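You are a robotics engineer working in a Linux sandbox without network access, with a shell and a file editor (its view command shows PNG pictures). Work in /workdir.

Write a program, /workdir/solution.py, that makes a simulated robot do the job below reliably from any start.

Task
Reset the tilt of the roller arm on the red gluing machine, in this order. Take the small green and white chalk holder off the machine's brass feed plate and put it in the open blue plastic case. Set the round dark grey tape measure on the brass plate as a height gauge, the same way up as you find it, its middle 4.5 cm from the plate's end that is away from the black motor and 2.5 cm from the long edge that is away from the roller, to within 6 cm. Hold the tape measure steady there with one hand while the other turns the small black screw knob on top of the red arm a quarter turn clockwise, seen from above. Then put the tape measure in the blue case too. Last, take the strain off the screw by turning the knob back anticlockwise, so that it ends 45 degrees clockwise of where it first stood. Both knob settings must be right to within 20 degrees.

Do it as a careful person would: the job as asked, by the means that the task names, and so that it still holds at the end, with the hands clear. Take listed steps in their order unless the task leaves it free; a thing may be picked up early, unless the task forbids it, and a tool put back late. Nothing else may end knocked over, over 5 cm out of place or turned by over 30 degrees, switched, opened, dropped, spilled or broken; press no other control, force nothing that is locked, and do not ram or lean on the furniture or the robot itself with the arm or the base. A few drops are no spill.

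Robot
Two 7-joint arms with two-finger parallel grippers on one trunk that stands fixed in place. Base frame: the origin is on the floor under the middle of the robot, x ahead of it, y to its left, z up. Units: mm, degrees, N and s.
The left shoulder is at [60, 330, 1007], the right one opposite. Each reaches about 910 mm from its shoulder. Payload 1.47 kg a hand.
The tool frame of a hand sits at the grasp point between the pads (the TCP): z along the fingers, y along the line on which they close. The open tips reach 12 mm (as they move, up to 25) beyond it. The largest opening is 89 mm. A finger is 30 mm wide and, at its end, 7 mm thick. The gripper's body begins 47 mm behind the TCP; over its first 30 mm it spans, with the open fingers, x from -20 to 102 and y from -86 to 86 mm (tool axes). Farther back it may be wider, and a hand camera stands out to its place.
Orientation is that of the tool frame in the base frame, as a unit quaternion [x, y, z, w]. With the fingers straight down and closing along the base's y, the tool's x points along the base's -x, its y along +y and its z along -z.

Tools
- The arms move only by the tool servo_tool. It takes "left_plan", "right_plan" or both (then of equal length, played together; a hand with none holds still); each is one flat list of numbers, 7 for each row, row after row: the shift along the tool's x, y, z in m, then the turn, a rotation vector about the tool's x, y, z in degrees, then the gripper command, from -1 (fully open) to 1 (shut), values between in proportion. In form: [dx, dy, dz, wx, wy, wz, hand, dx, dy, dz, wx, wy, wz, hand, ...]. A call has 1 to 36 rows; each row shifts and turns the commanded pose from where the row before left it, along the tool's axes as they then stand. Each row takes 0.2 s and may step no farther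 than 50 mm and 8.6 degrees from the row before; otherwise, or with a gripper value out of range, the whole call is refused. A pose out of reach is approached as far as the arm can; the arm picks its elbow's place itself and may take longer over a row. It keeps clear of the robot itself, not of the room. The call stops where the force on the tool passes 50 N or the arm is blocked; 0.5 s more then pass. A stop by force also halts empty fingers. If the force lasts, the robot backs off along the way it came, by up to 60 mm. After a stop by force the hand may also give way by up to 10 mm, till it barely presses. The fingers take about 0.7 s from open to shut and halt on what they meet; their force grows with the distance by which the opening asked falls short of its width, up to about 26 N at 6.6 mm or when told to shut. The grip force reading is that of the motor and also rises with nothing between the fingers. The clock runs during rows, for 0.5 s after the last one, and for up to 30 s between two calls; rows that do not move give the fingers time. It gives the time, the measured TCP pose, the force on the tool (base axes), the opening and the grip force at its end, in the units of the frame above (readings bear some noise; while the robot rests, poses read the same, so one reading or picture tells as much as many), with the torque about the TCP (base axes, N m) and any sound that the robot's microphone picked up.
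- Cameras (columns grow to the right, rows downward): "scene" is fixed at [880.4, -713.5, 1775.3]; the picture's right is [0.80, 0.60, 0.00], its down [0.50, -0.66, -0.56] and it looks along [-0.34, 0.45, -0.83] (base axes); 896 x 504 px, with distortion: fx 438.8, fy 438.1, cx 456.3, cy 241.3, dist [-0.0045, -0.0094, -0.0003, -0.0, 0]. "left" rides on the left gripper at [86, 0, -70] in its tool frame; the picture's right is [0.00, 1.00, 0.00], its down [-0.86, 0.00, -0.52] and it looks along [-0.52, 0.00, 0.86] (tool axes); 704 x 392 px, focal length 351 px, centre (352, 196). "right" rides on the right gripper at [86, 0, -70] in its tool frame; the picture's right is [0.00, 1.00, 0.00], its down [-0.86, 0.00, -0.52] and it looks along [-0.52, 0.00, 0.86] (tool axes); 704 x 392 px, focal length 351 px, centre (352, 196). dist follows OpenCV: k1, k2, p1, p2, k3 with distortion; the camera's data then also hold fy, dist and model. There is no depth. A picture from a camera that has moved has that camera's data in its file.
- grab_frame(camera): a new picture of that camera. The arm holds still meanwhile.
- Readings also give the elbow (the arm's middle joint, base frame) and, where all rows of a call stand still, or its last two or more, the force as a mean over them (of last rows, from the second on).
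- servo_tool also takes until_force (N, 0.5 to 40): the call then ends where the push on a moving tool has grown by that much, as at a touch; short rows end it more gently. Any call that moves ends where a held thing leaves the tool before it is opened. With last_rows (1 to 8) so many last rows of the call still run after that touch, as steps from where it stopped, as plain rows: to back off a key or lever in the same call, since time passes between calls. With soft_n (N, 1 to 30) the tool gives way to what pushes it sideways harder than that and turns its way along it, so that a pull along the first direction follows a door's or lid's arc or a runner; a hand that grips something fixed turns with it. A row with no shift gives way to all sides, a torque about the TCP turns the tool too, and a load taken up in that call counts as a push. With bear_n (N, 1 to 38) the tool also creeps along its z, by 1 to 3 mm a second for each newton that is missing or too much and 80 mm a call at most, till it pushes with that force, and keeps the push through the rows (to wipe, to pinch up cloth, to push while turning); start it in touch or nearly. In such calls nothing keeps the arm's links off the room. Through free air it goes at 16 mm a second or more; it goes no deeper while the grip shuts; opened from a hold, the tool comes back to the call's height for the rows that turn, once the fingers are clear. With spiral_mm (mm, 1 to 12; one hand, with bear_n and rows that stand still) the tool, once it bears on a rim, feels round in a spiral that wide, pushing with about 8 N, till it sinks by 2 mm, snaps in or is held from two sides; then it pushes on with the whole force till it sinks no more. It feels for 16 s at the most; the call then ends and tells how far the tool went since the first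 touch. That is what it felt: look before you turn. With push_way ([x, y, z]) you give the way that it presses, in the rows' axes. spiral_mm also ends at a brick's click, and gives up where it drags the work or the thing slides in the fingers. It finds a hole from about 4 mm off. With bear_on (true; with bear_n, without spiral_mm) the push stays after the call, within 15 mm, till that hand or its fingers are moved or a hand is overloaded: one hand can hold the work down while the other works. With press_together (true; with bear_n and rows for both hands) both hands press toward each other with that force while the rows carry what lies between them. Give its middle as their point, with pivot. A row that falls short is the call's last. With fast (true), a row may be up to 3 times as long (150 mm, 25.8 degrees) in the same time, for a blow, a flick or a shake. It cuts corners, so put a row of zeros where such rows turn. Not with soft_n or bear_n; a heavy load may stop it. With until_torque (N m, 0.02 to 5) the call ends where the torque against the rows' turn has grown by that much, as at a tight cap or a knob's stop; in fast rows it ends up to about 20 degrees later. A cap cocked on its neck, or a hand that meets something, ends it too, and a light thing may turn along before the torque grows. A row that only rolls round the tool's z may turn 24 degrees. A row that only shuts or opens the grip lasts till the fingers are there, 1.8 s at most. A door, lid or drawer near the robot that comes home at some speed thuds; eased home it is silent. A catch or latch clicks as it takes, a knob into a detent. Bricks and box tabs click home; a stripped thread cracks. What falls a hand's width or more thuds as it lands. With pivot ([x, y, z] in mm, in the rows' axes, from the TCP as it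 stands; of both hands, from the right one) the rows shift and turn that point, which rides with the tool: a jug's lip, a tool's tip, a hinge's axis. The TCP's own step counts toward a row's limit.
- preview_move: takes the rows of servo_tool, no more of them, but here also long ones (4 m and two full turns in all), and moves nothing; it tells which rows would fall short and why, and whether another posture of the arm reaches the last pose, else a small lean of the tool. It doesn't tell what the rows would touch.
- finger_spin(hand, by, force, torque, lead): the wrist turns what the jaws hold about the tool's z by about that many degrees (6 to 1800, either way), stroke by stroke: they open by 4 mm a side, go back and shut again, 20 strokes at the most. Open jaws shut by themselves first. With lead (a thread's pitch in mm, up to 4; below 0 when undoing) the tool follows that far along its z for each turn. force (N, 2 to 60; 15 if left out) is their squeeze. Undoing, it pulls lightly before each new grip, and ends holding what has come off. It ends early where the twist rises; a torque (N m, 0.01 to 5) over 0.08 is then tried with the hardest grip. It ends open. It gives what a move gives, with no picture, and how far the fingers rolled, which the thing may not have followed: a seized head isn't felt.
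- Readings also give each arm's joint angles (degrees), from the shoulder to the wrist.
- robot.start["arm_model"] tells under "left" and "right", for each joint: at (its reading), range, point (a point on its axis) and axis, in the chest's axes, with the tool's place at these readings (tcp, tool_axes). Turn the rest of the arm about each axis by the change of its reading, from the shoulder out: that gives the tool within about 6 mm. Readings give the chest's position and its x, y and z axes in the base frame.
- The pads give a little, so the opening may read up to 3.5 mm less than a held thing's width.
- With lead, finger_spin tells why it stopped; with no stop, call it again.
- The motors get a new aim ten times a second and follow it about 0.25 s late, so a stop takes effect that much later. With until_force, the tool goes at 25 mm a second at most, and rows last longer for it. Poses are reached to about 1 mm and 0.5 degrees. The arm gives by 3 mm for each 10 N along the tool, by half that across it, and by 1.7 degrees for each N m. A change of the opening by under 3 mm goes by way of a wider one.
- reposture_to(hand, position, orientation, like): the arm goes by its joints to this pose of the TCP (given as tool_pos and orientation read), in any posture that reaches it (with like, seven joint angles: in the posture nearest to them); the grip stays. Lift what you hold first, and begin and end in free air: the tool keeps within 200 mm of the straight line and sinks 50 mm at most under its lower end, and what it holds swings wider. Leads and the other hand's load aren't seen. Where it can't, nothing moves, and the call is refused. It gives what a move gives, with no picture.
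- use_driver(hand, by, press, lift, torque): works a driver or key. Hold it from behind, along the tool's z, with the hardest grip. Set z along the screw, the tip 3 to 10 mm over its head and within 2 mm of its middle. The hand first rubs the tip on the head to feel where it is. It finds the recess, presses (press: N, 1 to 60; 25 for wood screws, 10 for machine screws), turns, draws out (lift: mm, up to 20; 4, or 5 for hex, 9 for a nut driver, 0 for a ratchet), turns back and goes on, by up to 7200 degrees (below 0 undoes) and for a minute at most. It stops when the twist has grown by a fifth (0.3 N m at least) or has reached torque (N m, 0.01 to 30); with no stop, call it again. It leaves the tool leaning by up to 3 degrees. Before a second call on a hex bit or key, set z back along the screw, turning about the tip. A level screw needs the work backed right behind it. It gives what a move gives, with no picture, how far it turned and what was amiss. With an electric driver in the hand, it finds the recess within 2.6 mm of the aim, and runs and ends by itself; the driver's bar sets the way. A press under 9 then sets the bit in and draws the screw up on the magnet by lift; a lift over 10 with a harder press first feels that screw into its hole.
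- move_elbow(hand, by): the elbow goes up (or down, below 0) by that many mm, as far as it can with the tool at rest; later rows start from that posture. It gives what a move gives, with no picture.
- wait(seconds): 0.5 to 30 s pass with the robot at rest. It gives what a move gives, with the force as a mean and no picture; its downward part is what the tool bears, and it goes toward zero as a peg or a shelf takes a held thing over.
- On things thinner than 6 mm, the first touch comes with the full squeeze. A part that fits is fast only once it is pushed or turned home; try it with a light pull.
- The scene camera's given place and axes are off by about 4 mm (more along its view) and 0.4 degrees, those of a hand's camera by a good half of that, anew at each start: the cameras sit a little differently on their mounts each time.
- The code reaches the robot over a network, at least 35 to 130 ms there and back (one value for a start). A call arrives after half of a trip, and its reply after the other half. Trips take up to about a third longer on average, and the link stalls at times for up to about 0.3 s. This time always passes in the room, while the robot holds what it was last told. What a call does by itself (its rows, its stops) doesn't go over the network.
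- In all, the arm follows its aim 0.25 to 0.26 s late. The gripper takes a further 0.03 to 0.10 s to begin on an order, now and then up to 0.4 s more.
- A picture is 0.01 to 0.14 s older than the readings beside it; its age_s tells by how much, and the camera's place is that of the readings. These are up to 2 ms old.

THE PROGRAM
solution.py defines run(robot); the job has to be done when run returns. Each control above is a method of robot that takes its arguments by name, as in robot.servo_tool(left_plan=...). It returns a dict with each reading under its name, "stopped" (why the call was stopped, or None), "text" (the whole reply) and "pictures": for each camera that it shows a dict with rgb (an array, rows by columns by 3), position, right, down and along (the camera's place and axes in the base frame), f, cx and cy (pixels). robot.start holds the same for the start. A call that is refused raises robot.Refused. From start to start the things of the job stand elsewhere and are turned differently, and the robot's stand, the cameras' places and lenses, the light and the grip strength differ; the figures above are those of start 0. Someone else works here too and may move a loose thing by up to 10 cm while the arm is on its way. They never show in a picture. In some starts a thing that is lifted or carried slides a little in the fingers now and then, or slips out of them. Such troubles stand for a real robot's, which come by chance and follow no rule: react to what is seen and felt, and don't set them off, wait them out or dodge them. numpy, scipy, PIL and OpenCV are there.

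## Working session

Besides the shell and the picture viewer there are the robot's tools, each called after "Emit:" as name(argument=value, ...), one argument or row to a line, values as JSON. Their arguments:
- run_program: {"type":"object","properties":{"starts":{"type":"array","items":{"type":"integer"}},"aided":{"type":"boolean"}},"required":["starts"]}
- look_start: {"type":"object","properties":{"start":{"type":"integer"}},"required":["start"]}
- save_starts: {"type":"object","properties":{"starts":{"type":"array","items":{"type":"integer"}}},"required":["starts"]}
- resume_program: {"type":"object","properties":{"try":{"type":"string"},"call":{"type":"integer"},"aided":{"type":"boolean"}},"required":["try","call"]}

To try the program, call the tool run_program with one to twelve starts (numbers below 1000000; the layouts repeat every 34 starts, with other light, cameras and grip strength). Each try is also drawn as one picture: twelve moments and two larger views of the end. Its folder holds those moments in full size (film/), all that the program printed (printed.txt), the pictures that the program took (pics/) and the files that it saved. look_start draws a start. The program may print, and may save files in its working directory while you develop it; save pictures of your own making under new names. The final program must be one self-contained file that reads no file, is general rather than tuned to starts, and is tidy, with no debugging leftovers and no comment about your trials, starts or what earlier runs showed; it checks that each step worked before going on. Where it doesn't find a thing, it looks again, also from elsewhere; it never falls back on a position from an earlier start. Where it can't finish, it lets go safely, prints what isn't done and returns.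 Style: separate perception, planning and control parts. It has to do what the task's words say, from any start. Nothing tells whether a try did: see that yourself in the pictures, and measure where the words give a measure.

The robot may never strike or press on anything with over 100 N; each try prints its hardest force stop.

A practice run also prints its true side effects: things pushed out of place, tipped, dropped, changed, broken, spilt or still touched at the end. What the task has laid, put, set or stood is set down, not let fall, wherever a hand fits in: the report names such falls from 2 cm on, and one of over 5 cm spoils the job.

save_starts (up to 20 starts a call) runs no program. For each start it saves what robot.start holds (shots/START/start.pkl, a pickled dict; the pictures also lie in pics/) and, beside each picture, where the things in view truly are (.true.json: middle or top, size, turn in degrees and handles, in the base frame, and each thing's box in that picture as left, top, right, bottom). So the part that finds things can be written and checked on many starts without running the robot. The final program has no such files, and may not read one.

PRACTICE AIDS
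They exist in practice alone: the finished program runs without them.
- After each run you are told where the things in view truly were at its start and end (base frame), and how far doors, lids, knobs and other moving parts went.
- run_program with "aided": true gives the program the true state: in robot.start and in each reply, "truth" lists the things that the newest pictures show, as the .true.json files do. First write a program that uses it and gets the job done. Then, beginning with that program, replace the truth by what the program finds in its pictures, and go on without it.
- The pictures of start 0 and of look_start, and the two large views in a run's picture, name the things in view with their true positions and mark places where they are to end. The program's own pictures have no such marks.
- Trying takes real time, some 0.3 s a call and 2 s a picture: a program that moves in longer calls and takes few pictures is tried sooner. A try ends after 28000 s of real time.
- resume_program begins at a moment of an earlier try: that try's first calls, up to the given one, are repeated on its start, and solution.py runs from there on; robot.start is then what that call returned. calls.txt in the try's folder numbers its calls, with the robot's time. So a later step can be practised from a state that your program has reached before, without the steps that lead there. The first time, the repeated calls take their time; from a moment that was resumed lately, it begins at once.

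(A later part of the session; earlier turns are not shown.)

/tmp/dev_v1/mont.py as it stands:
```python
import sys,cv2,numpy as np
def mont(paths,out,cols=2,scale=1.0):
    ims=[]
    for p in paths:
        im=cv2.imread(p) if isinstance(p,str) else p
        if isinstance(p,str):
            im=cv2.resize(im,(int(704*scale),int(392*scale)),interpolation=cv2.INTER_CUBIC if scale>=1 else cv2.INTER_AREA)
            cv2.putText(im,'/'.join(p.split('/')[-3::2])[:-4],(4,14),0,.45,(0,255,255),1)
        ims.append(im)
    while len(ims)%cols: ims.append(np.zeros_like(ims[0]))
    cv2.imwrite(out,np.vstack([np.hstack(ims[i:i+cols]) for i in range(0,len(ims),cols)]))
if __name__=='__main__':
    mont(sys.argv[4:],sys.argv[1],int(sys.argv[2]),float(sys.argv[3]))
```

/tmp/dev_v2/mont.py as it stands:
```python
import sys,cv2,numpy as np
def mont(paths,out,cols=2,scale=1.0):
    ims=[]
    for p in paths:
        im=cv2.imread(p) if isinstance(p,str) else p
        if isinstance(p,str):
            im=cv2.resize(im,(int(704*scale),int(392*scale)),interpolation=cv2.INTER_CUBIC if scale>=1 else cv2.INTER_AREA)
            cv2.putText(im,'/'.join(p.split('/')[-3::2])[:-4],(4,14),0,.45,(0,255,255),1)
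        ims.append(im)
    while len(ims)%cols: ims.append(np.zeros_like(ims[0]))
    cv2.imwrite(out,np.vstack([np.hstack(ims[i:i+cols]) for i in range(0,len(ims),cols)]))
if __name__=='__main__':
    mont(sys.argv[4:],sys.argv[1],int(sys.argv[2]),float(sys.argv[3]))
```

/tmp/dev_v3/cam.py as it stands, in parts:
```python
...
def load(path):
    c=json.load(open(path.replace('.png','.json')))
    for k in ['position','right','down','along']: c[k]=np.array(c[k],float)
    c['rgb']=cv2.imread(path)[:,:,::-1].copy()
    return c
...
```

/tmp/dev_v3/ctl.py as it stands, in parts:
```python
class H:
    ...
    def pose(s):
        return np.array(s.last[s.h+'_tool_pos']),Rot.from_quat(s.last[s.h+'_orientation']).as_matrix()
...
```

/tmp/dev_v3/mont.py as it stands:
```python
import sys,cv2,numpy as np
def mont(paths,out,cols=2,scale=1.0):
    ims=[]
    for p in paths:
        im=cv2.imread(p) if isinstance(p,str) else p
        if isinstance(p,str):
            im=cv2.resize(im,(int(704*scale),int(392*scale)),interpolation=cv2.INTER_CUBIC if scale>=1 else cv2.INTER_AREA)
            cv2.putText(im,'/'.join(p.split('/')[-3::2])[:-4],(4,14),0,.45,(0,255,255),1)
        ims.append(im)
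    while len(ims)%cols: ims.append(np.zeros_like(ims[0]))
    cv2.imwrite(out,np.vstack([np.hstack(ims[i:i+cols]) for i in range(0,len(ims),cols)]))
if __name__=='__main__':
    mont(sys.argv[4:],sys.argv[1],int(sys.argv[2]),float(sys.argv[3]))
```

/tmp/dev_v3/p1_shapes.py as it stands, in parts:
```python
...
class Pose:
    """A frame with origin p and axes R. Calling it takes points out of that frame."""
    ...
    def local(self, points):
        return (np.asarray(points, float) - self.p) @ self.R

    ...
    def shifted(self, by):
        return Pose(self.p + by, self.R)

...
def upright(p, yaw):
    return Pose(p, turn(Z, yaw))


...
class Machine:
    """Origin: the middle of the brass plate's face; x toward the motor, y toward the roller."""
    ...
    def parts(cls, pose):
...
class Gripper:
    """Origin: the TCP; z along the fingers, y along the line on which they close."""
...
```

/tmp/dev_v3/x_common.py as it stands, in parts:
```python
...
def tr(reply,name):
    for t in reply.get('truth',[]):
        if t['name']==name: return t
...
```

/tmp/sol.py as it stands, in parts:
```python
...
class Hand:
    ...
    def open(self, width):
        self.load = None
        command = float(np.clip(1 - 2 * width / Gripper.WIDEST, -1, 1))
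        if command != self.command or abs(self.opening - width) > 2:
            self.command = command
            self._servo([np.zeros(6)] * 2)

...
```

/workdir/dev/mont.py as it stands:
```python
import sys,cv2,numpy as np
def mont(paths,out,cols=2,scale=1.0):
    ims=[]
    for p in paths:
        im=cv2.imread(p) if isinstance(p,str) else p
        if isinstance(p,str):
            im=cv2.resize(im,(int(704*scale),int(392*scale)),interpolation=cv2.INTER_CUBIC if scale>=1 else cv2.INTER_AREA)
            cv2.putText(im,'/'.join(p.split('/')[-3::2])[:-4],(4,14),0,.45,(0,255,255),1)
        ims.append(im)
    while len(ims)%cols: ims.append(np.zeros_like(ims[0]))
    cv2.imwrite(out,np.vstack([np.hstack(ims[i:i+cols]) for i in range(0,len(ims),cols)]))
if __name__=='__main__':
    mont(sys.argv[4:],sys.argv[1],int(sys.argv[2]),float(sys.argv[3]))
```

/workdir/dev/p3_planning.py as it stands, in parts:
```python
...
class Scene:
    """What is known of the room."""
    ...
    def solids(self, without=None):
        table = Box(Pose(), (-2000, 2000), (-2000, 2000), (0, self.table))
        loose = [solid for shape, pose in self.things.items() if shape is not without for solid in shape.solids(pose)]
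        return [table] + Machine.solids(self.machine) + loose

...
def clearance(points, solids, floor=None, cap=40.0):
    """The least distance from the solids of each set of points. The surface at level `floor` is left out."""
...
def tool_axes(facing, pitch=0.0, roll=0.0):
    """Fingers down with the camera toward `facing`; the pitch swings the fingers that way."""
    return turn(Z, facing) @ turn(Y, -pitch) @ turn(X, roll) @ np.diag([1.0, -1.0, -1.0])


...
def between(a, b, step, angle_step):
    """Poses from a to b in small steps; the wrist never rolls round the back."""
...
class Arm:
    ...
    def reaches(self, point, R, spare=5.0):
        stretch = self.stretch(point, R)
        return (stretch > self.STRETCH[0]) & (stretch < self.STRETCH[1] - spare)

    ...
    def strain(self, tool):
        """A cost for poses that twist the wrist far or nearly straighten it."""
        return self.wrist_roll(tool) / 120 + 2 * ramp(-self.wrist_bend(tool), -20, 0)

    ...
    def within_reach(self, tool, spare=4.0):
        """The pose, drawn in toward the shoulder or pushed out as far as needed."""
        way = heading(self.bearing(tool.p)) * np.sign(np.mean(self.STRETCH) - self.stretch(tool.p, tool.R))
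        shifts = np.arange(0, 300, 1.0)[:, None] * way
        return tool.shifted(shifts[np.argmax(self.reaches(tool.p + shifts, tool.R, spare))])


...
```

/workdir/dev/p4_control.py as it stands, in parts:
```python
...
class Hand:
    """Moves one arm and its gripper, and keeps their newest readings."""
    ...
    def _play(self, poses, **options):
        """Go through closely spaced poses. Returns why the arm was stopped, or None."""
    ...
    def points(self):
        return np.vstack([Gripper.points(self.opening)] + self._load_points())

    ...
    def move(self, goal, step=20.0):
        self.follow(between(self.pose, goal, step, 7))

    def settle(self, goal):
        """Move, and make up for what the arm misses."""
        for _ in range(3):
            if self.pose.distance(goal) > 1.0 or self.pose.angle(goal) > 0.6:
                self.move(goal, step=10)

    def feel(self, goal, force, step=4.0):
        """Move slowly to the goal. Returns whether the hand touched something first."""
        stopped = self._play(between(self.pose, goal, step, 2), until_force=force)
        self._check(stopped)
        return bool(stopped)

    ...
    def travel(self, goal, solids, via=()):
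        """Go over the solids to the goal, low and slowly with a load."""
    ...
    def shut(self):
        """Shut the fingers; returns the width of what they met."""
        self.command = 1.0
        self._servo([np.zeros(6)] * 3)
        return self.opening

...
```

```bash
cd /workdir/dev; cat x_inject.py; cat x_trace.py; cat tr.py; cat fb.py; cat ed.py; cat build.sh dbuild.sh; cat pk.py
```

```text
# ---- dev only: drop the load on purpose / corrupt known poses, to exercise the recovery code
_rng, _left = None, {}
_servo0, _carry0 = Hand._servo, Job.carry


def _servo1(self, rows, **options):
    global _rng
    if _rng is None:
        _rng = np.random.default_rng(int(self.robot.start["pictures"]["scene"]["rgb"].sum()) % 100000)
        _left.update({Chalk: 2, Tape: 2, "move": 1})
    if self.side == "right" and self.load and not options and len(rows) >= 12 and _left[self.load.shape] and _rng.random() < 0.7:
        _left[self.load.shape] -= 1
        k = int(_rng.integers(0, len(rows) - 6))
        wide = 1 - 2 * (self.load.width + 8) / 89
        rows = rows[:k + 5]
        plan = [float(v) for i, row in enumerate(rows) for v in (*row, wide if k <= i < k + 3 else 1.0)]
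        print("INJECT drop", self.load.shape.__name__, "row", k, "call", self.robot._n + 1)
        self._read(self.robot.servo_tool(right_plan=plan))
        self._read(self.robot.servo_tool(right_plan=[0, 0, 0, 0, 0, 0, 1.0] * 2))
        return "injected"
    return _servo0(self, rows, **options)


Hand._servo = _servo1
_stow0 = plan_stow


def _lift1(self, _lift=Job.lift):
    _lift(self)
    if _left.get("move") and _rng.random() < 0.3:
        _left["move"] = 0
        self.scene.things[Case] = self.scene.things[Case].shifted(_rng.uniform(20, 90) * heading(_rng.uniform(0, 360)))
        print("INJECT case belief shifted, call", self.robot._n)


Job.lift = _lift1


class _Traced:
    def __init__(self, robot):
        self._r, self.start, self.Refused = robot, robot.start, robot.Refused
        self._f, self._n, self._pic = open("trace.txt", "w"), 0, 0

    def __getattr__(self, name):
        import inspect
        call = getattr(self._r, name)

        def traced(**kw):
            self._n += 1
            stack = [f.function for f in inspect.stack(0)[1:12] if not f.function.startswith(("_", "<")) and f.function not in ("run", "attempt")]
            head = f"{self._n} {'<'.join(stack[:5])} {name} "
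            side = kw.get("hand") or kw.get("camera") or ("left" if "left_plan" in kw else "right")
            if side + "_plan" in kw:
                rows = np.reshape(kw[side + "_plan"], (-1, 7))
                head += f"{side[0].upper()} n={len(rows)} d={np.round(1000 * rows[:, :3].sum(0), 1)} g={rows[-1, 6]:.2f} " + " ".join(f"{k}={v}" for k, v in kw.items() if k in ("until_force", "bear_n"))
            try:
                r = call(**kw)
            except Exception as e:
                self._f.write(head + f" REFUSED {e}\n"); self._f.flush()
                raise
            if side + "_tool_pos" in r:
                head += f" | t={r['time']} p={r[side + '_tool_pos']} F={r[side + '_wrist_force']} o={r[side + '_opening']}"
                if "travel" in head or "swing" in head or name == "move_elbow":
                    head += f" J={[round(j) for j in r[side + '_joint angles']]}"
                if name == "wait":
                    head += f" Lo={r['left_opening']} LF={r['left_wrist_force']}"
            if r.get("stopped"):
                head += f" STOP {r['stopped']}"
            for line in r.get("text", "").splitlines():
                if "sound" in line or "hear" in line or "short" in line:
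                    head += " ## " + line
            if r.get("truth") and name == "grab_frame":
                tr = r["truth"]
                tr = tr.get("things", tr) if isinstance(tr, dict) else tr
                for t in tr:
                    if isinstance(t, dict) and t["name"].startswith(("chalk", "tape", "blue case", "roller gap")):
                        head += f" [{t['name'][:5]} " + (f"{t['now']}]" if "now" in t else f"{t.get('centre') or t.get('top')} y{t.get('yaw')} t{t.get('tilt')}]")
            self._f.write(head + "\n"); self._f.flush()
            return r
        return traced


_run = run


def run(robot):
    traced = _Traced(robot)
    log = open("notes.txt", "w")

    def spy(name):
        inner = globals()[name]

        def outer(*a):
            got = inner(*a)
            extra = ""
            if name == "confirm":
                s = fit([a[0]], a[1].outline, a[2], reaches=(4, 2, 1.2))
                extra = f"score {s.score:.2f} d {s.pose.distance(a[2]):.1f} a {s.pose.angle(a[2]):.1f}"
            log.write(f"{traced._n} {name} {a[1].__name__} " + (f"{np.round(got.p, 1)} y{got.yaw:.0f} t{got.tilt:.0f} " if got else "NONE ") + extra + "\n")
            log.flush()
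            return got
        globals()[name] = outer
    for name in ("find", "find_fallen", "confirm"):
        spy(name)
    _run(traced)
from data import *
import re
def load(R):
    """pictures of a traced aided run: list of (caller, view, truth dict), scene"""
    lines=open(f'/workdir/runs/{R}/trace.txt').read().splitlines()
    fs=sorted(glob.glob(f'/workdir/runs/{R}/pics/*_right.png'))[1:]
    out=[];o=89;k=0
    for l in lines:
        m=re.search(r' R n=.* o=([\d.]+)',l)
        if m: o=float(m.group(1))
        if 'grab_frame' in l:
            T={n.strip():(np.array(eval(p)),float(y),t) for n,p,y,t in re.findall(r'\[(\w+) +(\[[^\]]*\]) y([-\d.]+) t(\w+)\]',l)}
            out.append((l.split()[1],handview(fs[k],o),T,int(l.split()[0]),fs[k])); k+=1
    cf=f'/tmp/cal_{R}.pkl'
    S=[v for c,v,*_ in out if 'survey' in c]
    if not os.path.exists(cf):
        mount=calibrate_mount(S[-7:]); [v.remount(mount) for v in S]
        pickle.dump((mount,max((fit_machine(S[-4:],upright(p,-45)) for p in ((779,-416,881),(743,-452,881))),key=lambda s:s.score).pose),open(cf,'wb'))
    mount,m=pickle.load(open(cf,'rb'))
    for o in out: o[1].remount(mount)
    return out,Scene(m)
# benchmark of note() on fallen things: python fb.py tape|chalk [part nparts]
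from tr import *
import itertools as it
key=sys.argv[1]; shape={'tape':Tape,'chalk':Chalk}[key]; part,parts=(int(sys.argv[2]),int(sys.argv[3])) if len(sys.argv)>3 else (0,1)
only=sys.argv[4:] 
runs=[os.path.basename(d) for d in sorted(glob.glob('/workdir/runs/0*')) if os.path.exists(d+'/trace.txt') and int(os.path.basename(d)[:3])>=17 and (not only or os.path.basename(d) in only)]
k=0; rng=np.random.default_rng(0)
for R in runs:
    txt=open(f'/workdir/runs/{R}/trace.txt').read()
    if not any(int(t)>15 for l in txt.splitlines() if 'look_from' in l for t in re.findall(r'\[%s +\[[^\]]*\] y[-\d.]+ t(\d+)'%key,l)): continue
    k+=1
    if k%parts!=part: continue
    try: out,sc=load(R)
    except Exception as e: print(R,'skip',e); continue
    seen={}
    def kind(o):
        c=o[0].split('<'); return (c[2] if len(c)>2 and c[1]=='look_from' else None, tuple(o[2][key][0]) if key in o[2] else None)
    for (c,pos),grp in it.groupby(out,kind):
        grp=list(grp)
        if c not in('look_closely','look_round','sweep') or pos is None or len(grp)<2 or pos[2]<700: continue
        p,yaw,t=grp[0][2][key]
        if int(t)<15 or seen.get((c,pos),0)>=1: continue
        seen[c,pos]=1
        if 'blue' in grp[0][2]: sc.things[Case]=upright(grp[0][2]['blue'][0],grp[0][2]['blue'][1])
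        W=[g[1] for g in grp[:3]]
        mid,half={'look_closely':(p+np.r_[rng.uniform(-40,40,2),0],160),'look_round':(p+np.r_[rng.uniform(-70,70,2),0],300),'sweep':(np.array([577,-142,720.]),450)}[c]
        t0=time.time(); got=None
        for n in ((2,3) if c=='look_closely' and len(W)>2 else (len(W),)):
            plain=next(filter(None,(find(s,shape,sc,mid,half) for s in ([[v] for v in W[:n]] if c=='look_closely' else [W]))),None)
            got=find_fallen(W[:n],shape,sc,mid,half,plain)
            if got: break
        d=got and np.linalg.norm(got.p-p)
        print(R,grp[0][3],c[5:10] or 'sweep',n,p.astype(int),'t',t,'->',('%s d%.0f yaw%.0f tilt%.0f'%('OK ' if d<(7 if key=='tape' else 9) else 'BAD',d,wrap(got.yaw-yaw),got.tilt)) if got else 'MISS','%.0fs'%(time.time()-t0),flush=True)
def sub(f,a,b,n=1):
    s=open(f).read(); assert s.count(a)==n,(f,a,s.count(a)); open(f,'w').write(s.replace(a,b))
def cut(f,a,b,new):
    s=open(f).read(); i=s.index(a); j=s.index(b,i) if b else len(s); open(f,'w').write(s[:i]+new+s[j:])
P1,P2,P3,P4,P5=['/workdir/dev/'+n for n in('p1_shapes.py','p2_perception.py','p3_planning.py','p4_control.py','p5_job.py')]
cd /workdir; cat dev/p1_shapes.py dev/p2_perception.py dev/p3_planning.py dev/p4_control.py dev/p5_job.py > solution.py 2>/dev/null
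cd /workdir && sh dev/build.sh && cat dev/x_trace.py >> solution.py
# python pk.py RUN call... : montage of the pictures of these calls
import sys,glob
from mont import mont
def picof(R,n):
    L=[l for l in open(f'/workdir/runs/{R}/trace.txt') if 'grab_frame' in l]
    fs=sorted(glob.glob(f'/workdir/runs/{R}/pics/*_right.png'))[1:]
    return fs[[int(l.split()[0]) for l in L].index(n)]
if __name__=='__main__':
    mont([picof(*(lambda a:(a[0],int(a[1])))(x.split(':'))) for x in sys.argv[1:]],'/tmp/m.png',2,1.0)
```

```bash
cd /workdir/dev; cat slips.py; python slips.py 2>&1 | tail -40; ls ../runs | tr '\n' ' '; df -h /workdir | tail -1
```

```text
import glob,re,os,numpy as np
for d in sorted(glob.glob('/workdir/runs/0*')):
    if not os.path.exists(d+'/trace.txt') or int(os.path.basename(d)[:3])<17: continue
    L=open(d+'/trace.txt').read().splitlines()
    held=None
    for i,l in enumerate(L):
        w=l.split(); m=re.search(r't=([\d.]+) p=(\[[^\]]*\]) F=(\[[^\]]*\]) o=([\d.]+)',l)
        if not m or ' L n=' in l: continue
        t,p,o=float(m.group(1)),np.array(eval(m.group(2))),float(m.group(4))
        if w[1].startswith('shut<grip') and o>5: held=(t,p,o,w[1].split('<')[2]); continue
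        if w[1].startswith('open'): held=None
        if held and o<3:
            if 'servo1' in l or any('g=1.00' in x and 'n=2 d=[0. 0. 0.]' in x for x in L[i:i+2]): held=None; continue
            nxt=next((re.search(r'\[%s (\[[^\]]*\]) y[-\d.]+ t(\d+)'%('chalk' if 'chalk' in held[3] else 'tape'),x) for x in L[i:] if re.search(r'\[%s \['%('chalk' if 'chalk' in held[3] else 'tape'),x)),None)
            print(os.path.basename(d),w[0],held[3][6:],'<'.join(w[1].replace('follow<','').split('<')[:3]),'from',held[1].round().astype(int).tolist(),'landed',nxt and nxt.group(1),nxt and nxt.group(2))
            held=None
017_start0 64 tape lift<set_gauge from [411, -162, 768] landed None None
018_start31 28 chalk travel<carry<stow from [749, -451, 903] landed [564.0, -148.0, 725.0] 0
018_start31 209 tape travel<carry<stow from [674, -400, 938] landed None None
020_start22 172 tape travel<carry<stow from [712, -368, 938] landed None None
021_start1 32 chalk travel<carry<stow from [799, -456, 914] landed [663.0, -32.0, 725.0] 0
021_start10 187 tape lift<stow from [427, -198, 771] landed None None
022_start11 61 tape travel<carry<set_gauge from [564, -139, 770] landed None None
022_start17 54 tape lift<set_gauge from [370, -122, 767] landed None None
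023_start26 60 tape travel<carry<put_aside from [441, -62, 769] landed None None
023_start33 75 tape travel<carry<set_gauge from [330, -80, 768] landed None None
024_start38 154 tape lift<stow from [711, -368, 936] landed None None
024_start45 169 tape travel<carry<stow from [712, -367, 938] landed None None
025_start51 270 tape lift<stow from [711, -368, 938] landed None None
025_start52 187 tape travel<carry<put_aside from [509, -245, 769] landed None None
025_start55 164 tape travel<carry<set_gauge from [737, 51, 770] landed None None
025_start57 259 tape lift<fetch_tape<set_gauge from [552, -224, 767] landed None None
025_start60 128 tape lift<set_gauge from [482, -106, 768] landed None None
025_start60 166 tape lift<fetch_tape<set_gauge from [458, -162, 748] landed None None
003_start0 004_start0 005_start0 006_start0 007_start0 008_start12 008_start20 008_start22 008_start23 008_start33 008_start8 009_start22 010_start12 010_start20 010_start23 010_start33 010_start59 010_start8 011_start12 012_start22 012_start23 013_start0 014_start0 015_start0 015_start1 015_start2 015_start3 016_start1 016_start34 017_start0 017_start2 018_start2 018_start3 018_start31 018_start6 019_start12 019_start14 019_start20 019_start22 019_start23 019_start8 020_start12 020_start14 020_start22 021_start1 021_start10 021_start4 021_start5 021_start7 021_start9 022_start11 022_start13 022_start15 022_start16 022_start17 022_start18 022_start19 022_start21 023_start24 023_start25 023_start26 023_start27 023_start28 023_start29 023_start30 023_start32 023_start33 024_start35 024_start36 024_start37 024_start38 024_start39 024_start40 024_start41 024_start42 024_start43 024_start44 024_start45 024_start46 025_start47 025_start48 025_start49 025_start50 025_start51 025_start52 025_start53 025_start55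 025_start56 025_start57 025_start58 025_start60 /dev/vda        252G  3.5G   78G   5% /
```

```bash
cd /workdir; sh dev/build.sh; mkdir -p /tmp/dev_v4; cp dev/p[1-5]_*.py /tmp/dev_v4/; cd dev; for r in 48 58; do echo == $r; cat ../runs/025_start$r/printed.txt | head -20; grep -n 'grab_frame' ../runs/025_start$r/trace.txt | tail -3 | cut -c1-330; tail -4 ../runs/025_start$r/notes.txt; done; echo == 51; grep -n 'grab_frame' ../runs/025_start51/trace.txt | tail -1 | cut -c1-330; tail -2 ../runs/025_start51/notes.txt; cat data.py
```

```text
== 48
INJECT drop Chalk row 22 call 30
Trouble: the chalk holder slipped out of the fingers
INJECT case belief shifted, call 80
INJECT drop Tape row 4 call 182
Trouble: the tape measure slipped out of the fingers
Trouble: no grasp of the tape measure leads to its place
Trouble: no grasp of the tape measure leads to its place
Trouble: no grasp of the tape measure leads to its place
Trouble: no grasp of the tape measure leads to its place
Trouble: no grasp of the tape measure leads to its place
Trouble: no grasp of the tape measure leads to its place
Trouble: no grasp of the tape measure leads to its place
Not done: put the tape measure in the case; turn the knob back to 45 degrees; see that both things still lie in the case
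234:234 look<look_from<look_closely<locate<stow grab_frame  [chalk [699.0, 45.0, 730.0] y-152.0 t90] [blue  [699.0, 70.0, 724.0] y-162.0 tNone] [tape  [696.0, -266.0, 761.0] y132.0 t63] [rolle 89.5]
237:237 look<look_from<look_closely<locate<is_stowed grab_frame  [chalk [699.0, 45.0, 730.0] y-152.0 t90] [blue  [699.0, 70.0, 724.0] y-162.0 tNone] [tape  [696.0, -266.0, 761.0] y132.0 t63] [rolle 89.5]
239:239 look<look_from<look_closely<locate<is_stowed grab_frame  [chalk [699.0, 45.0, 730.0] y-152.0 t90] [blue  [699.0, 70.0, 724.0] y-162.0 tNone] [tape  [696.0, -266.0, 761.0] y132.0 t63] [rolle 89.5]
237 find Tape NONE 
239 find Tape NONE 
239 find Tape NONE 
239 find_fallen Tape [ 694.8 -266.1  761.1] y133 t62 
== 58
INJECT case belief shifted, call 27
Trouble: the blue case does not show where it was seen
INJECT drop Tape row 6 call 63
Trouble: the tape measure slipped out of the fingers
INJECT drop Tape row 13 call 93
Trouble: the tape measure slipped out of the fingers
Trouble: no grasp of the tape measure leads to its place
Trouble: no grasp of the tape measure leads to its place
Trouble: no grasp of the tape measure leads to its place
Trouble: no grasp of the tape measure leads to its place
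Trouble: no grasp of the tape measure leads to its place
Trouble: no grasp of the tape measure leads to its place
Not done: set the tape measure on the plate; hold the tape measure and turn the knob a quarter turn clockwise; let go of the tape measure; put the tape measure in the case; turn the knob back to 45 degrees; see that both things still lie in the case
130:130 look<look_from<look_closely<locate<set_gauge grab_frame  [chalk [698.0, 37.0, 729.0] y-153.0 t0] [blue  [683.0, 57.0, 724.0] y66.0 tNone] [tape  [707.0, -279.0, 762.0] y-52.0 t61] [rolle -0.0]
132:132 look<look_from<look_closely<locate<set_gauge grab_frame  [chalk [698.0, 37.0, 729.0] y-153.0 t0] [blue  [683.0, 57.0, 724.0] y66.0 tNone] [tape  [707.0, -279.0, 762.0] y-52.0 t61] [rolle -0.0]
135:135 look<look_from<look_closely<locate<set_gauge grab_frame  [chalk [698.0, 37.0, 729.0] y-153.0 t0] [blue  [683.0, 57.0, 724.0] y66.0 tNone] [tape  [707.0, -279.0, 762.0] y-52.0 t61] [rolle -0.0]
132 find Tape NONE 
135 find Tape NONE 
135 find Tape NONE 
135 find_fallen Tape [ 708.4 -279.4  763.2] y-51 t61 
== 51
323:323 look<look_from<look_closely<locate<is_stowed grab_frame  [chalk [496.0, -46.0, 729.0] y-152.0 t0] [blue  [516.0, -65.0, 724.0] y-113.0 tNone] [tape  [748.0, -387.0, 915.0] y136.0 t1] [rolle 88.5]
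323 find Tape [ 747.7 -385.9  914.4] y136 t0 
323 find_fallen Tape [ 747.7 -385.9  914.4] y136 t0 
import sys,glob,json,pickle,time,os
import numpy as np, cv2
src=''.join(open(f'/workdir/dev/{p}.py').read() for p in ('p1_shapes','p2_perception','p3_planning','p4_control','p5_job') if os.path.exists(f'/workdir/dev/{p}.py'))
open(f'/tmp/sol{os.getpid()}.tmp','w').write(src); os.replace(f'/tmp/sol{os.getpid()}.tmp','/tmp/sol.py'); sys.path.insert(0,'/tmp')
from sol import *
np.set_printoptions(precision=1,suppress=True,linewidth=170)
RUNS=['009_start22']+['010_start%d'%s for s in (23,12,33,8,20,59)]
def picture(f):
    c=json.load(open(f.replace('.png','.json'))); c['rgb']=cv2.imread(f)[:,:,::-1].copy(); return c
def handview(f,opening=89,held=None):
    c=picture(f); v=View(c); tool=v.pose@Gripper.CAMERA.inverse()
    return View(c,[tool(Gripper.finger(opening,s)) for s in (1,-1)]+([tool(held)] if held is not None else []))
def survey(r):
    fs=sorted(glob.glob(f'/workdir/runs/{r}/pics/*_right.png'))[1:]; log=json.load(open(f'/workdir/runs/{r}/log.json'))
    return [handview(f) for f in fs],log[-1][4]
def tp(t,yaw=0): return upright(t.get('centre',t.get('top')),t['yaw']+yaw)
def err(p,t,period=360): return np.r_[t.local(p.p),wrap(p.yaw-t.yaw,period)]
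def draw(view,outline,pose,half=None,size=260):
    seg=outline(pose.local(view.pose.p))
    if half is None: im=view.raw[:,:,::-1].copy(); M=np.array([[1.,0,0],[0,1,0]])
    else:
        c=view.project(pose.p[None])[0]; s=size/2/(half*view.focal[0]/view.pose.distance(pose)); M=np.array([[s,0,size/2-s*c[0]],[0,s,size/2-s*c[1]]])
        M2=M.copy(); M2[:,2]+=s*.5-.5; im=cv2.warpAffine(view.raw[:,:,::-1],M2,(size,size),flags=cv2.INTER_CUBIC)
    for a in view.project(pose(seg)):
        a=((a@M[:,:2].T+M[:,2]-.5)*16).astype(int); cv2.line(im,tuple(map(int,a[0])),tuple(map(int,a[1])),(255,0,255),1,cv2.LINE_AA,4)
    return im
```

```bash
cd /workdir/dev; python pk.py 025_start48:237 025_start48:239 025_start58:132 025_start58:135
```

```text
(no output)
```

View /tmp/m.png

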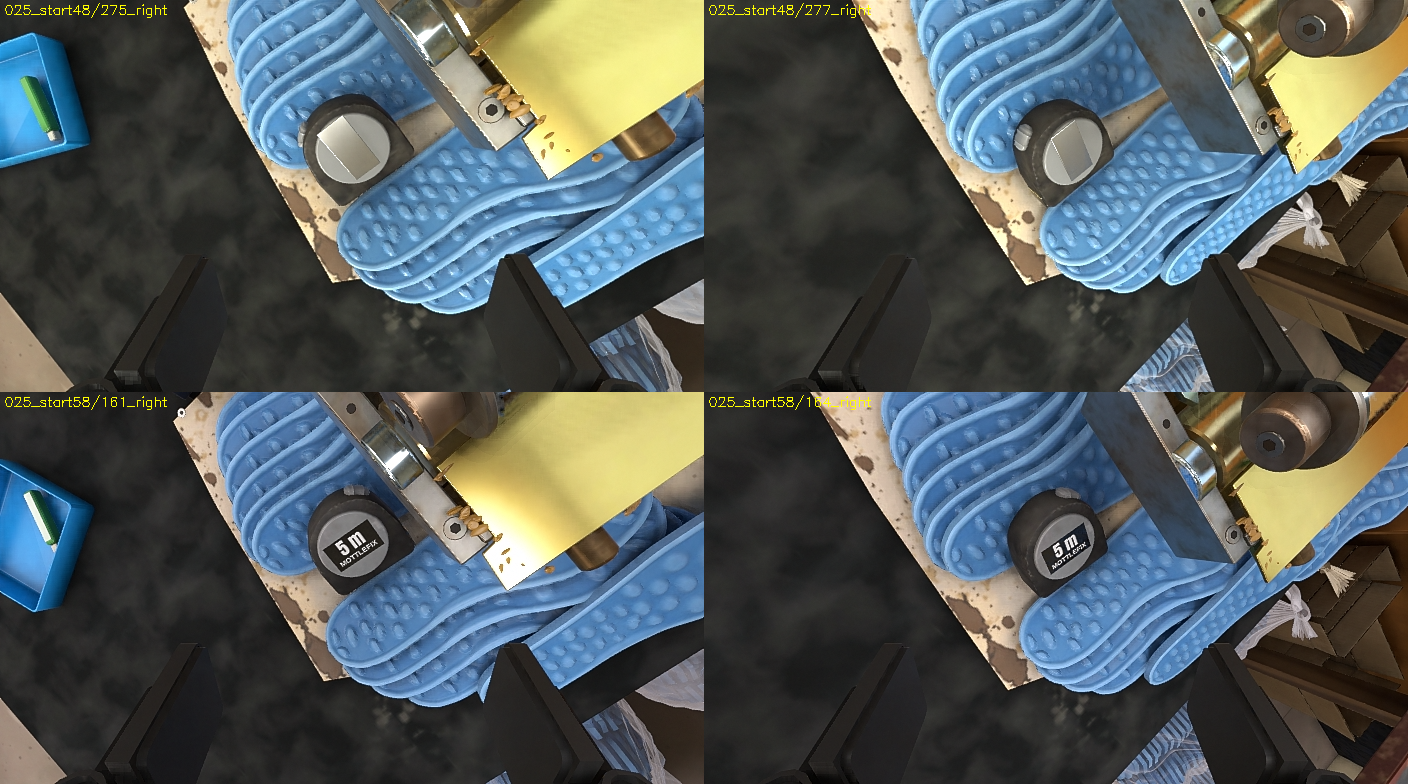

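```bash
cd /workdir/dev; cat x_common.py; echo ----; cat x2.py; echo ----; sed -n 236,240p ../runs/025_start48/calls.txt | cut -c1-200; sed -n 131,135p ../runs/025_start58/calls.txt | cut -c1-200; python - <<'E'
import json
t=json.load(open('/workdir/shots/14/'+[f for f in __import__('os').listdir('/workdir/shots/14') if 'scene' in f and 'true' in f][0])) if any('true' in f for f in __import__('os').listdir('/workdir/shots/14')) else None
if t is None:
    import glob; t=json.load(open(glob.glob('/workdir/shots/14/pics/*scene*.true.json')[0]))
t=t.get('things',t) if isinstance(t,dict) else t
for x in t: print({k:v for k,v in x.items() if k in('name','centre','top','size','yaw')})
E
```

```text
np.set_printoptions(precision=1,suppress=True,linewidth=170)
def tr(reply,name):
    for t in reply.get('truth',[]):
        if t['name']==name: return t
def tp(t,yaw=0): return upright(t.get('centre',t.get('top')),t['yaw']+yaw)
----
def run(robot):
    R=Hand(robot,'right'); L=Hand(robot,'left'); m=tp(tr(robot.start,'brass feed plate'),90); sc=Scene(m)
    L.swing(Pose((250,480,1150),tool_axes(30,20)))
    R.swing(Pose(m((0,-20,220)),tool_axes(-45,20))); R.shut()
    def chalk():
        t=tr(robot.grab_frame(camera='right'),'chalk holder'); print(t and (m.local(t['centre']),t['yaw']+45,t['tilt'],t['size'])); return t and tp(t)
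    c=chalk() or tp(tr(robot.start,'chalk holder')); q=m.local(c.p); far=q[1]>50
    for roll in range(0,45,5):
        A=m.R@tool_axes(90,0,0); A=m.R@turn(Y,-roll)@tool_axes(90,0,0)
        P=Gripper.points(0)@A.T; low=P[np.abs(P[:,2]-P[:,2].min())<.1].mean(0)
        tool=Pose(m((q[0],90.5 if far else 8.5,q[2]+5.5))-low,A)
        if R.arm.reaches(tool.p,A) and R.arm.reaches(tool.p+30*Z,A): break
    print('roll',roll,'clear',clearance([tool(Gripper.points(0))],sc.solids()))
    R.travel(R.arm.within_reach(tool.shifted(70*Z)),sc.solids()); R.settle(tool.shifted(25*Z))
    print(R.feel(tool.shifted(-4*Z),3,2),m.local(R.pose.p)-m.local(tool.p))
    d=m.R@Y*(18 if far else -22)
    print(R._play(between(R.pose,R.pose.shifted(d),2.5,2),bear_n=4,push_way=list(R.pose.R.T@-Z)),m.local(R.pose.p)-m.local(tool.p))
    r=robot.wait(seconds=.5); print(r['right_wrist_force'])
    R.move(R.arm.within_reach(R.pose.shifted(60*Z))); chalk()
----
236 519.6 s servo_tool
237 519.6 s grab_frame
238 521.9 s servo_tool
239 521.9 s grab_frame
240 536.5 s servo_tool
131 342.2 s servo_tool
132 342.3 s grab_frame
133 344.3 s move_elbow
134 345.9 s servo_tool
135 345.9 s grab_frame
{'name': 'chalk holder', 'centre': [775.0, -401.0, 887.0], 'size': [65.0, 12.0, 11.0], 'yaw': 105.0}
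{'name': 'blue case', 'top': [699.0, 70.0, 724.0], 'size': [96.0, 113.0], 'yaw': -162.0}
{'name': 'tape measure', 'centre': [419.0, -34.0, 753.0], 'size': [72.0, 32.0, 67.0], 'yaw': 170.0}
{'name': 'brass feed plate', 'top': [779.0, -416.0, 881.0], 'size': [60.0, 170.0], 'yaw': -135.0}
{'name': 'roller gap knob', 'centre': [883.0, -554.0, 963.0]}
```

```bash
cd /workdir/dev; python - <<'E'
import pickle
s=pickle.load(open('/workdir/shots/14/start.pkl','rb'))
for k in('left','right'): print(k,s['arm_model'][k]['point'][1],s['arm_model'][k]['axis'][0])
print(s['chest position'])
E
cat >> x_common.py <<'E'
class Resumed:
    def __init__(self,robot):
        self._r=robot; self.start=dict(robot.start)
        if 'right_tool_pos' not in self.start: self.start.update(robot.wait(seconds=.5))
        self.start.setdefault('chest position',[0.2,0,1007.1]); self.start.setdefault('chest axes',np.eye(3).tolist())
        self.start.setdefault('arm_model',{'left':{'point':[0,[59.8,330,0]],'axis':[[0,0,-1]]},'right':{'point':[0,[59.8,-330,0]],'axis':[[0,0,1]]}})
    def __getattr__(self,n): return getattr(self._r,n)
E
cat > x4.py <<'E'
def run(robot):
    robot=Resumed(robot)
    R=Hand(robot,'right'); m=upright((779,-416,881),-45); sc=Scene(m)
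    def tape():
        t=tr(robot.grab_frame(camera='right'),'tape measure'); print(t and (m.local(t['centre']),t['yaw']+45,t['tilt'])); return t and np.array(t['centre'])
    c=tape(); R.shut()
    for force in (4,8,14):
        top=c+19*Z
        best=None
        for yaw,(pitch,roll) in itertools.product(range(-90,91,15),[(p,0) for p in(10,20,30,40)]+[(0,r) for r in range(-30,31,5)]):
            A=tool_axes(yaw,pitch,roll); P=Gripper.points(0)@A.T; low=P[np.abs(P[:,2]-P[:,2].min())<.1].mean(0)
            tool=Pose(top-low,A)
            if R.arm.reaches(tool.p,A) and R.arm.reaches(tool.p+60*Z,A):
                room=float(clearance(tool(Gripper.points(0)),Machine.parts(m),cap=15.))-(pitch+abs(roll))/30-R.arm.strain(tool)
                if not best or room>best[0]: best=(room,tool,yaw,pitch,roll)
        print(best[0],best[2:]); tool=best[1]
        R.travel(tool.shifted(60*Z),sc.solids()); R.settle(tool.shifted(25*Z))
        print(R.feel(tool.shifted(-8*Z),3,2),m.local(R.pose.p)-m.local(tool.p))
        d=m.R@X*max(-140,-300-m.local(c)[0])
        print(force,R._play(between(R.pose,R.pose.shifted(d),2.5,2),bear_n=force,push_way=list(R.pose.R.T@-Z)),m.local(R.pose.p)-m.local(tool.p))
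        r=robot.wait(seconds=.5); print(r['right_wrist_force'])
        R.move(R.arm.within_reach(R.pose.shifted(160*Z))); c=tape()
        if c is None or m.local(c)[0]<-270: break
E
cat p1_shapes.py p2_perception.py p3_planning.py p4_control.py x_common.py x4.py > ../solution.py
```

```text
left [60.0, 330.0, 0.0] [0.0, 0.0, -1.0]
right [60.0, -330.0, 0.0] [0.0, 0.0, 1.0]
[0.1, -0.0, 1007.1]
```

Emit:
resume_program(
  try="025_start58",
  call=134,
  aided=true,
)

```text
start 58: the program ran to its end; ended at 409 s after 29 calls; force stops 0; side effects: none; picture: runs/026_start58/film.png
truly, at the start (base frame, mm): chalk holder middle [746.0, -379.0, 887.0], turned -116.0 degrees; blue case top [683.0, 57.0, 724.0], turned 66.0 degrees; tape measure middle [451.0, -41.0, 753.0], turned -39.0 degrees; brass feed plate top [779.0, -416.0, 881.0], turned -135.0 degrees; roller gap knob middle [883.0, -554.0, 963.0], turned to -0.0 degrees (shut -180.0, open 540.0)
truly, at the end (base frame, mm): chalk holder middle [698.0, 37.0, 729.0], turned -154.0 degrees; blue case top [683.0, 57.0, 724.0], turned 66.0 degrees; tape measure middle [595.0, -187.0, 741.0], turned -28.0 degrees; brass feed plate top [779.0, -416.0, 881.0], turned -135.0 degrees; roller gap knob middle [883.0, -554.0, 963.0], turned to -0.0 degrees (shut -180.0, open 540.0); size 41 right insole middle [761.0, -303.0, 756.0]; size 41 right insole middle [771.0, -289.0, 754.0]; size 41 left insole middle [688.0, -372.0, 751.0]; size 41 right insole middle [788.0, -283.0, 753.0]; size 41 left insole middle [672.0, -387.0, 750.0]; size 41 right insole middle [807.0, -280.0, 751.0]; size 41 left insole middle [663.0, -407.0, 744.0]; size 41 right insole middle [825.0, -274.0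, 747.0]; glue roller middle [820.0, -387.0, 859.0], turned to 0.0 degrees (shut 0.0, open 360.0); pressure roller middle [830.0, -397.0, 912.0], turned to 0.0 degrees (shut 0.0, open 360.0); size 41 left insole middle [658.0, -436.0, 736.0]
truly, parts that move: roller gap knob turns from -180 (shut) to 540 (open) degrees: -0 at the start, -0 to -0 on the way, -0 at the end; pressure roller turns from 0 (shut) to 360 (open) degrees: 0 at the start, 0 to 0 on the way, 0 at the end; gap screw slides from -3 (shut) to 7 (open) mm: -0 at the start, -0 to -0 on the way, -0 at the end; glue roller turns from 0 (shut) to 360 (open) degrees: 0 at the start, 0 to 0 on the way, 0 at the end; glue valve turns from 65 (shut) to 0 (open) degrees: 65 at the start, 65 to 65 on the way, 65 at the end; pressure arm turns from 0 (shut) to 14 (open) degrees: -0 at the start, -0 to -0 on the way, -0 at the end
(array([-161.9,   46. , -119. ]), -4.0, 62)
14.129876146097999 (30, 0, -20)
True [ 1.1 -0.6  4.9]
4 None [-136.1   -0.2  -31.4]
[0.3, -0.2, -0.5]
(array([-195.9,   30.4, -123. ]), -1.0, 83)
14.933153218397898 (15, 0, 0)
True [0.6 0.  0.5]
8 None [-102.7    0.4  -23.2]
[-0.3, 0.3, 0.1]
(array([-257.4,   31.1, -135. ]), 13.0, 96)
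14.97406862090239 (15, 0, 0)
True [0.4 0.8 0.2]
14 None [-36.    3.   -7.4]
[4.3, -3.8, 13.1]
(array([-292. ,   31.8, -140. ]), 17.0, 94)
```

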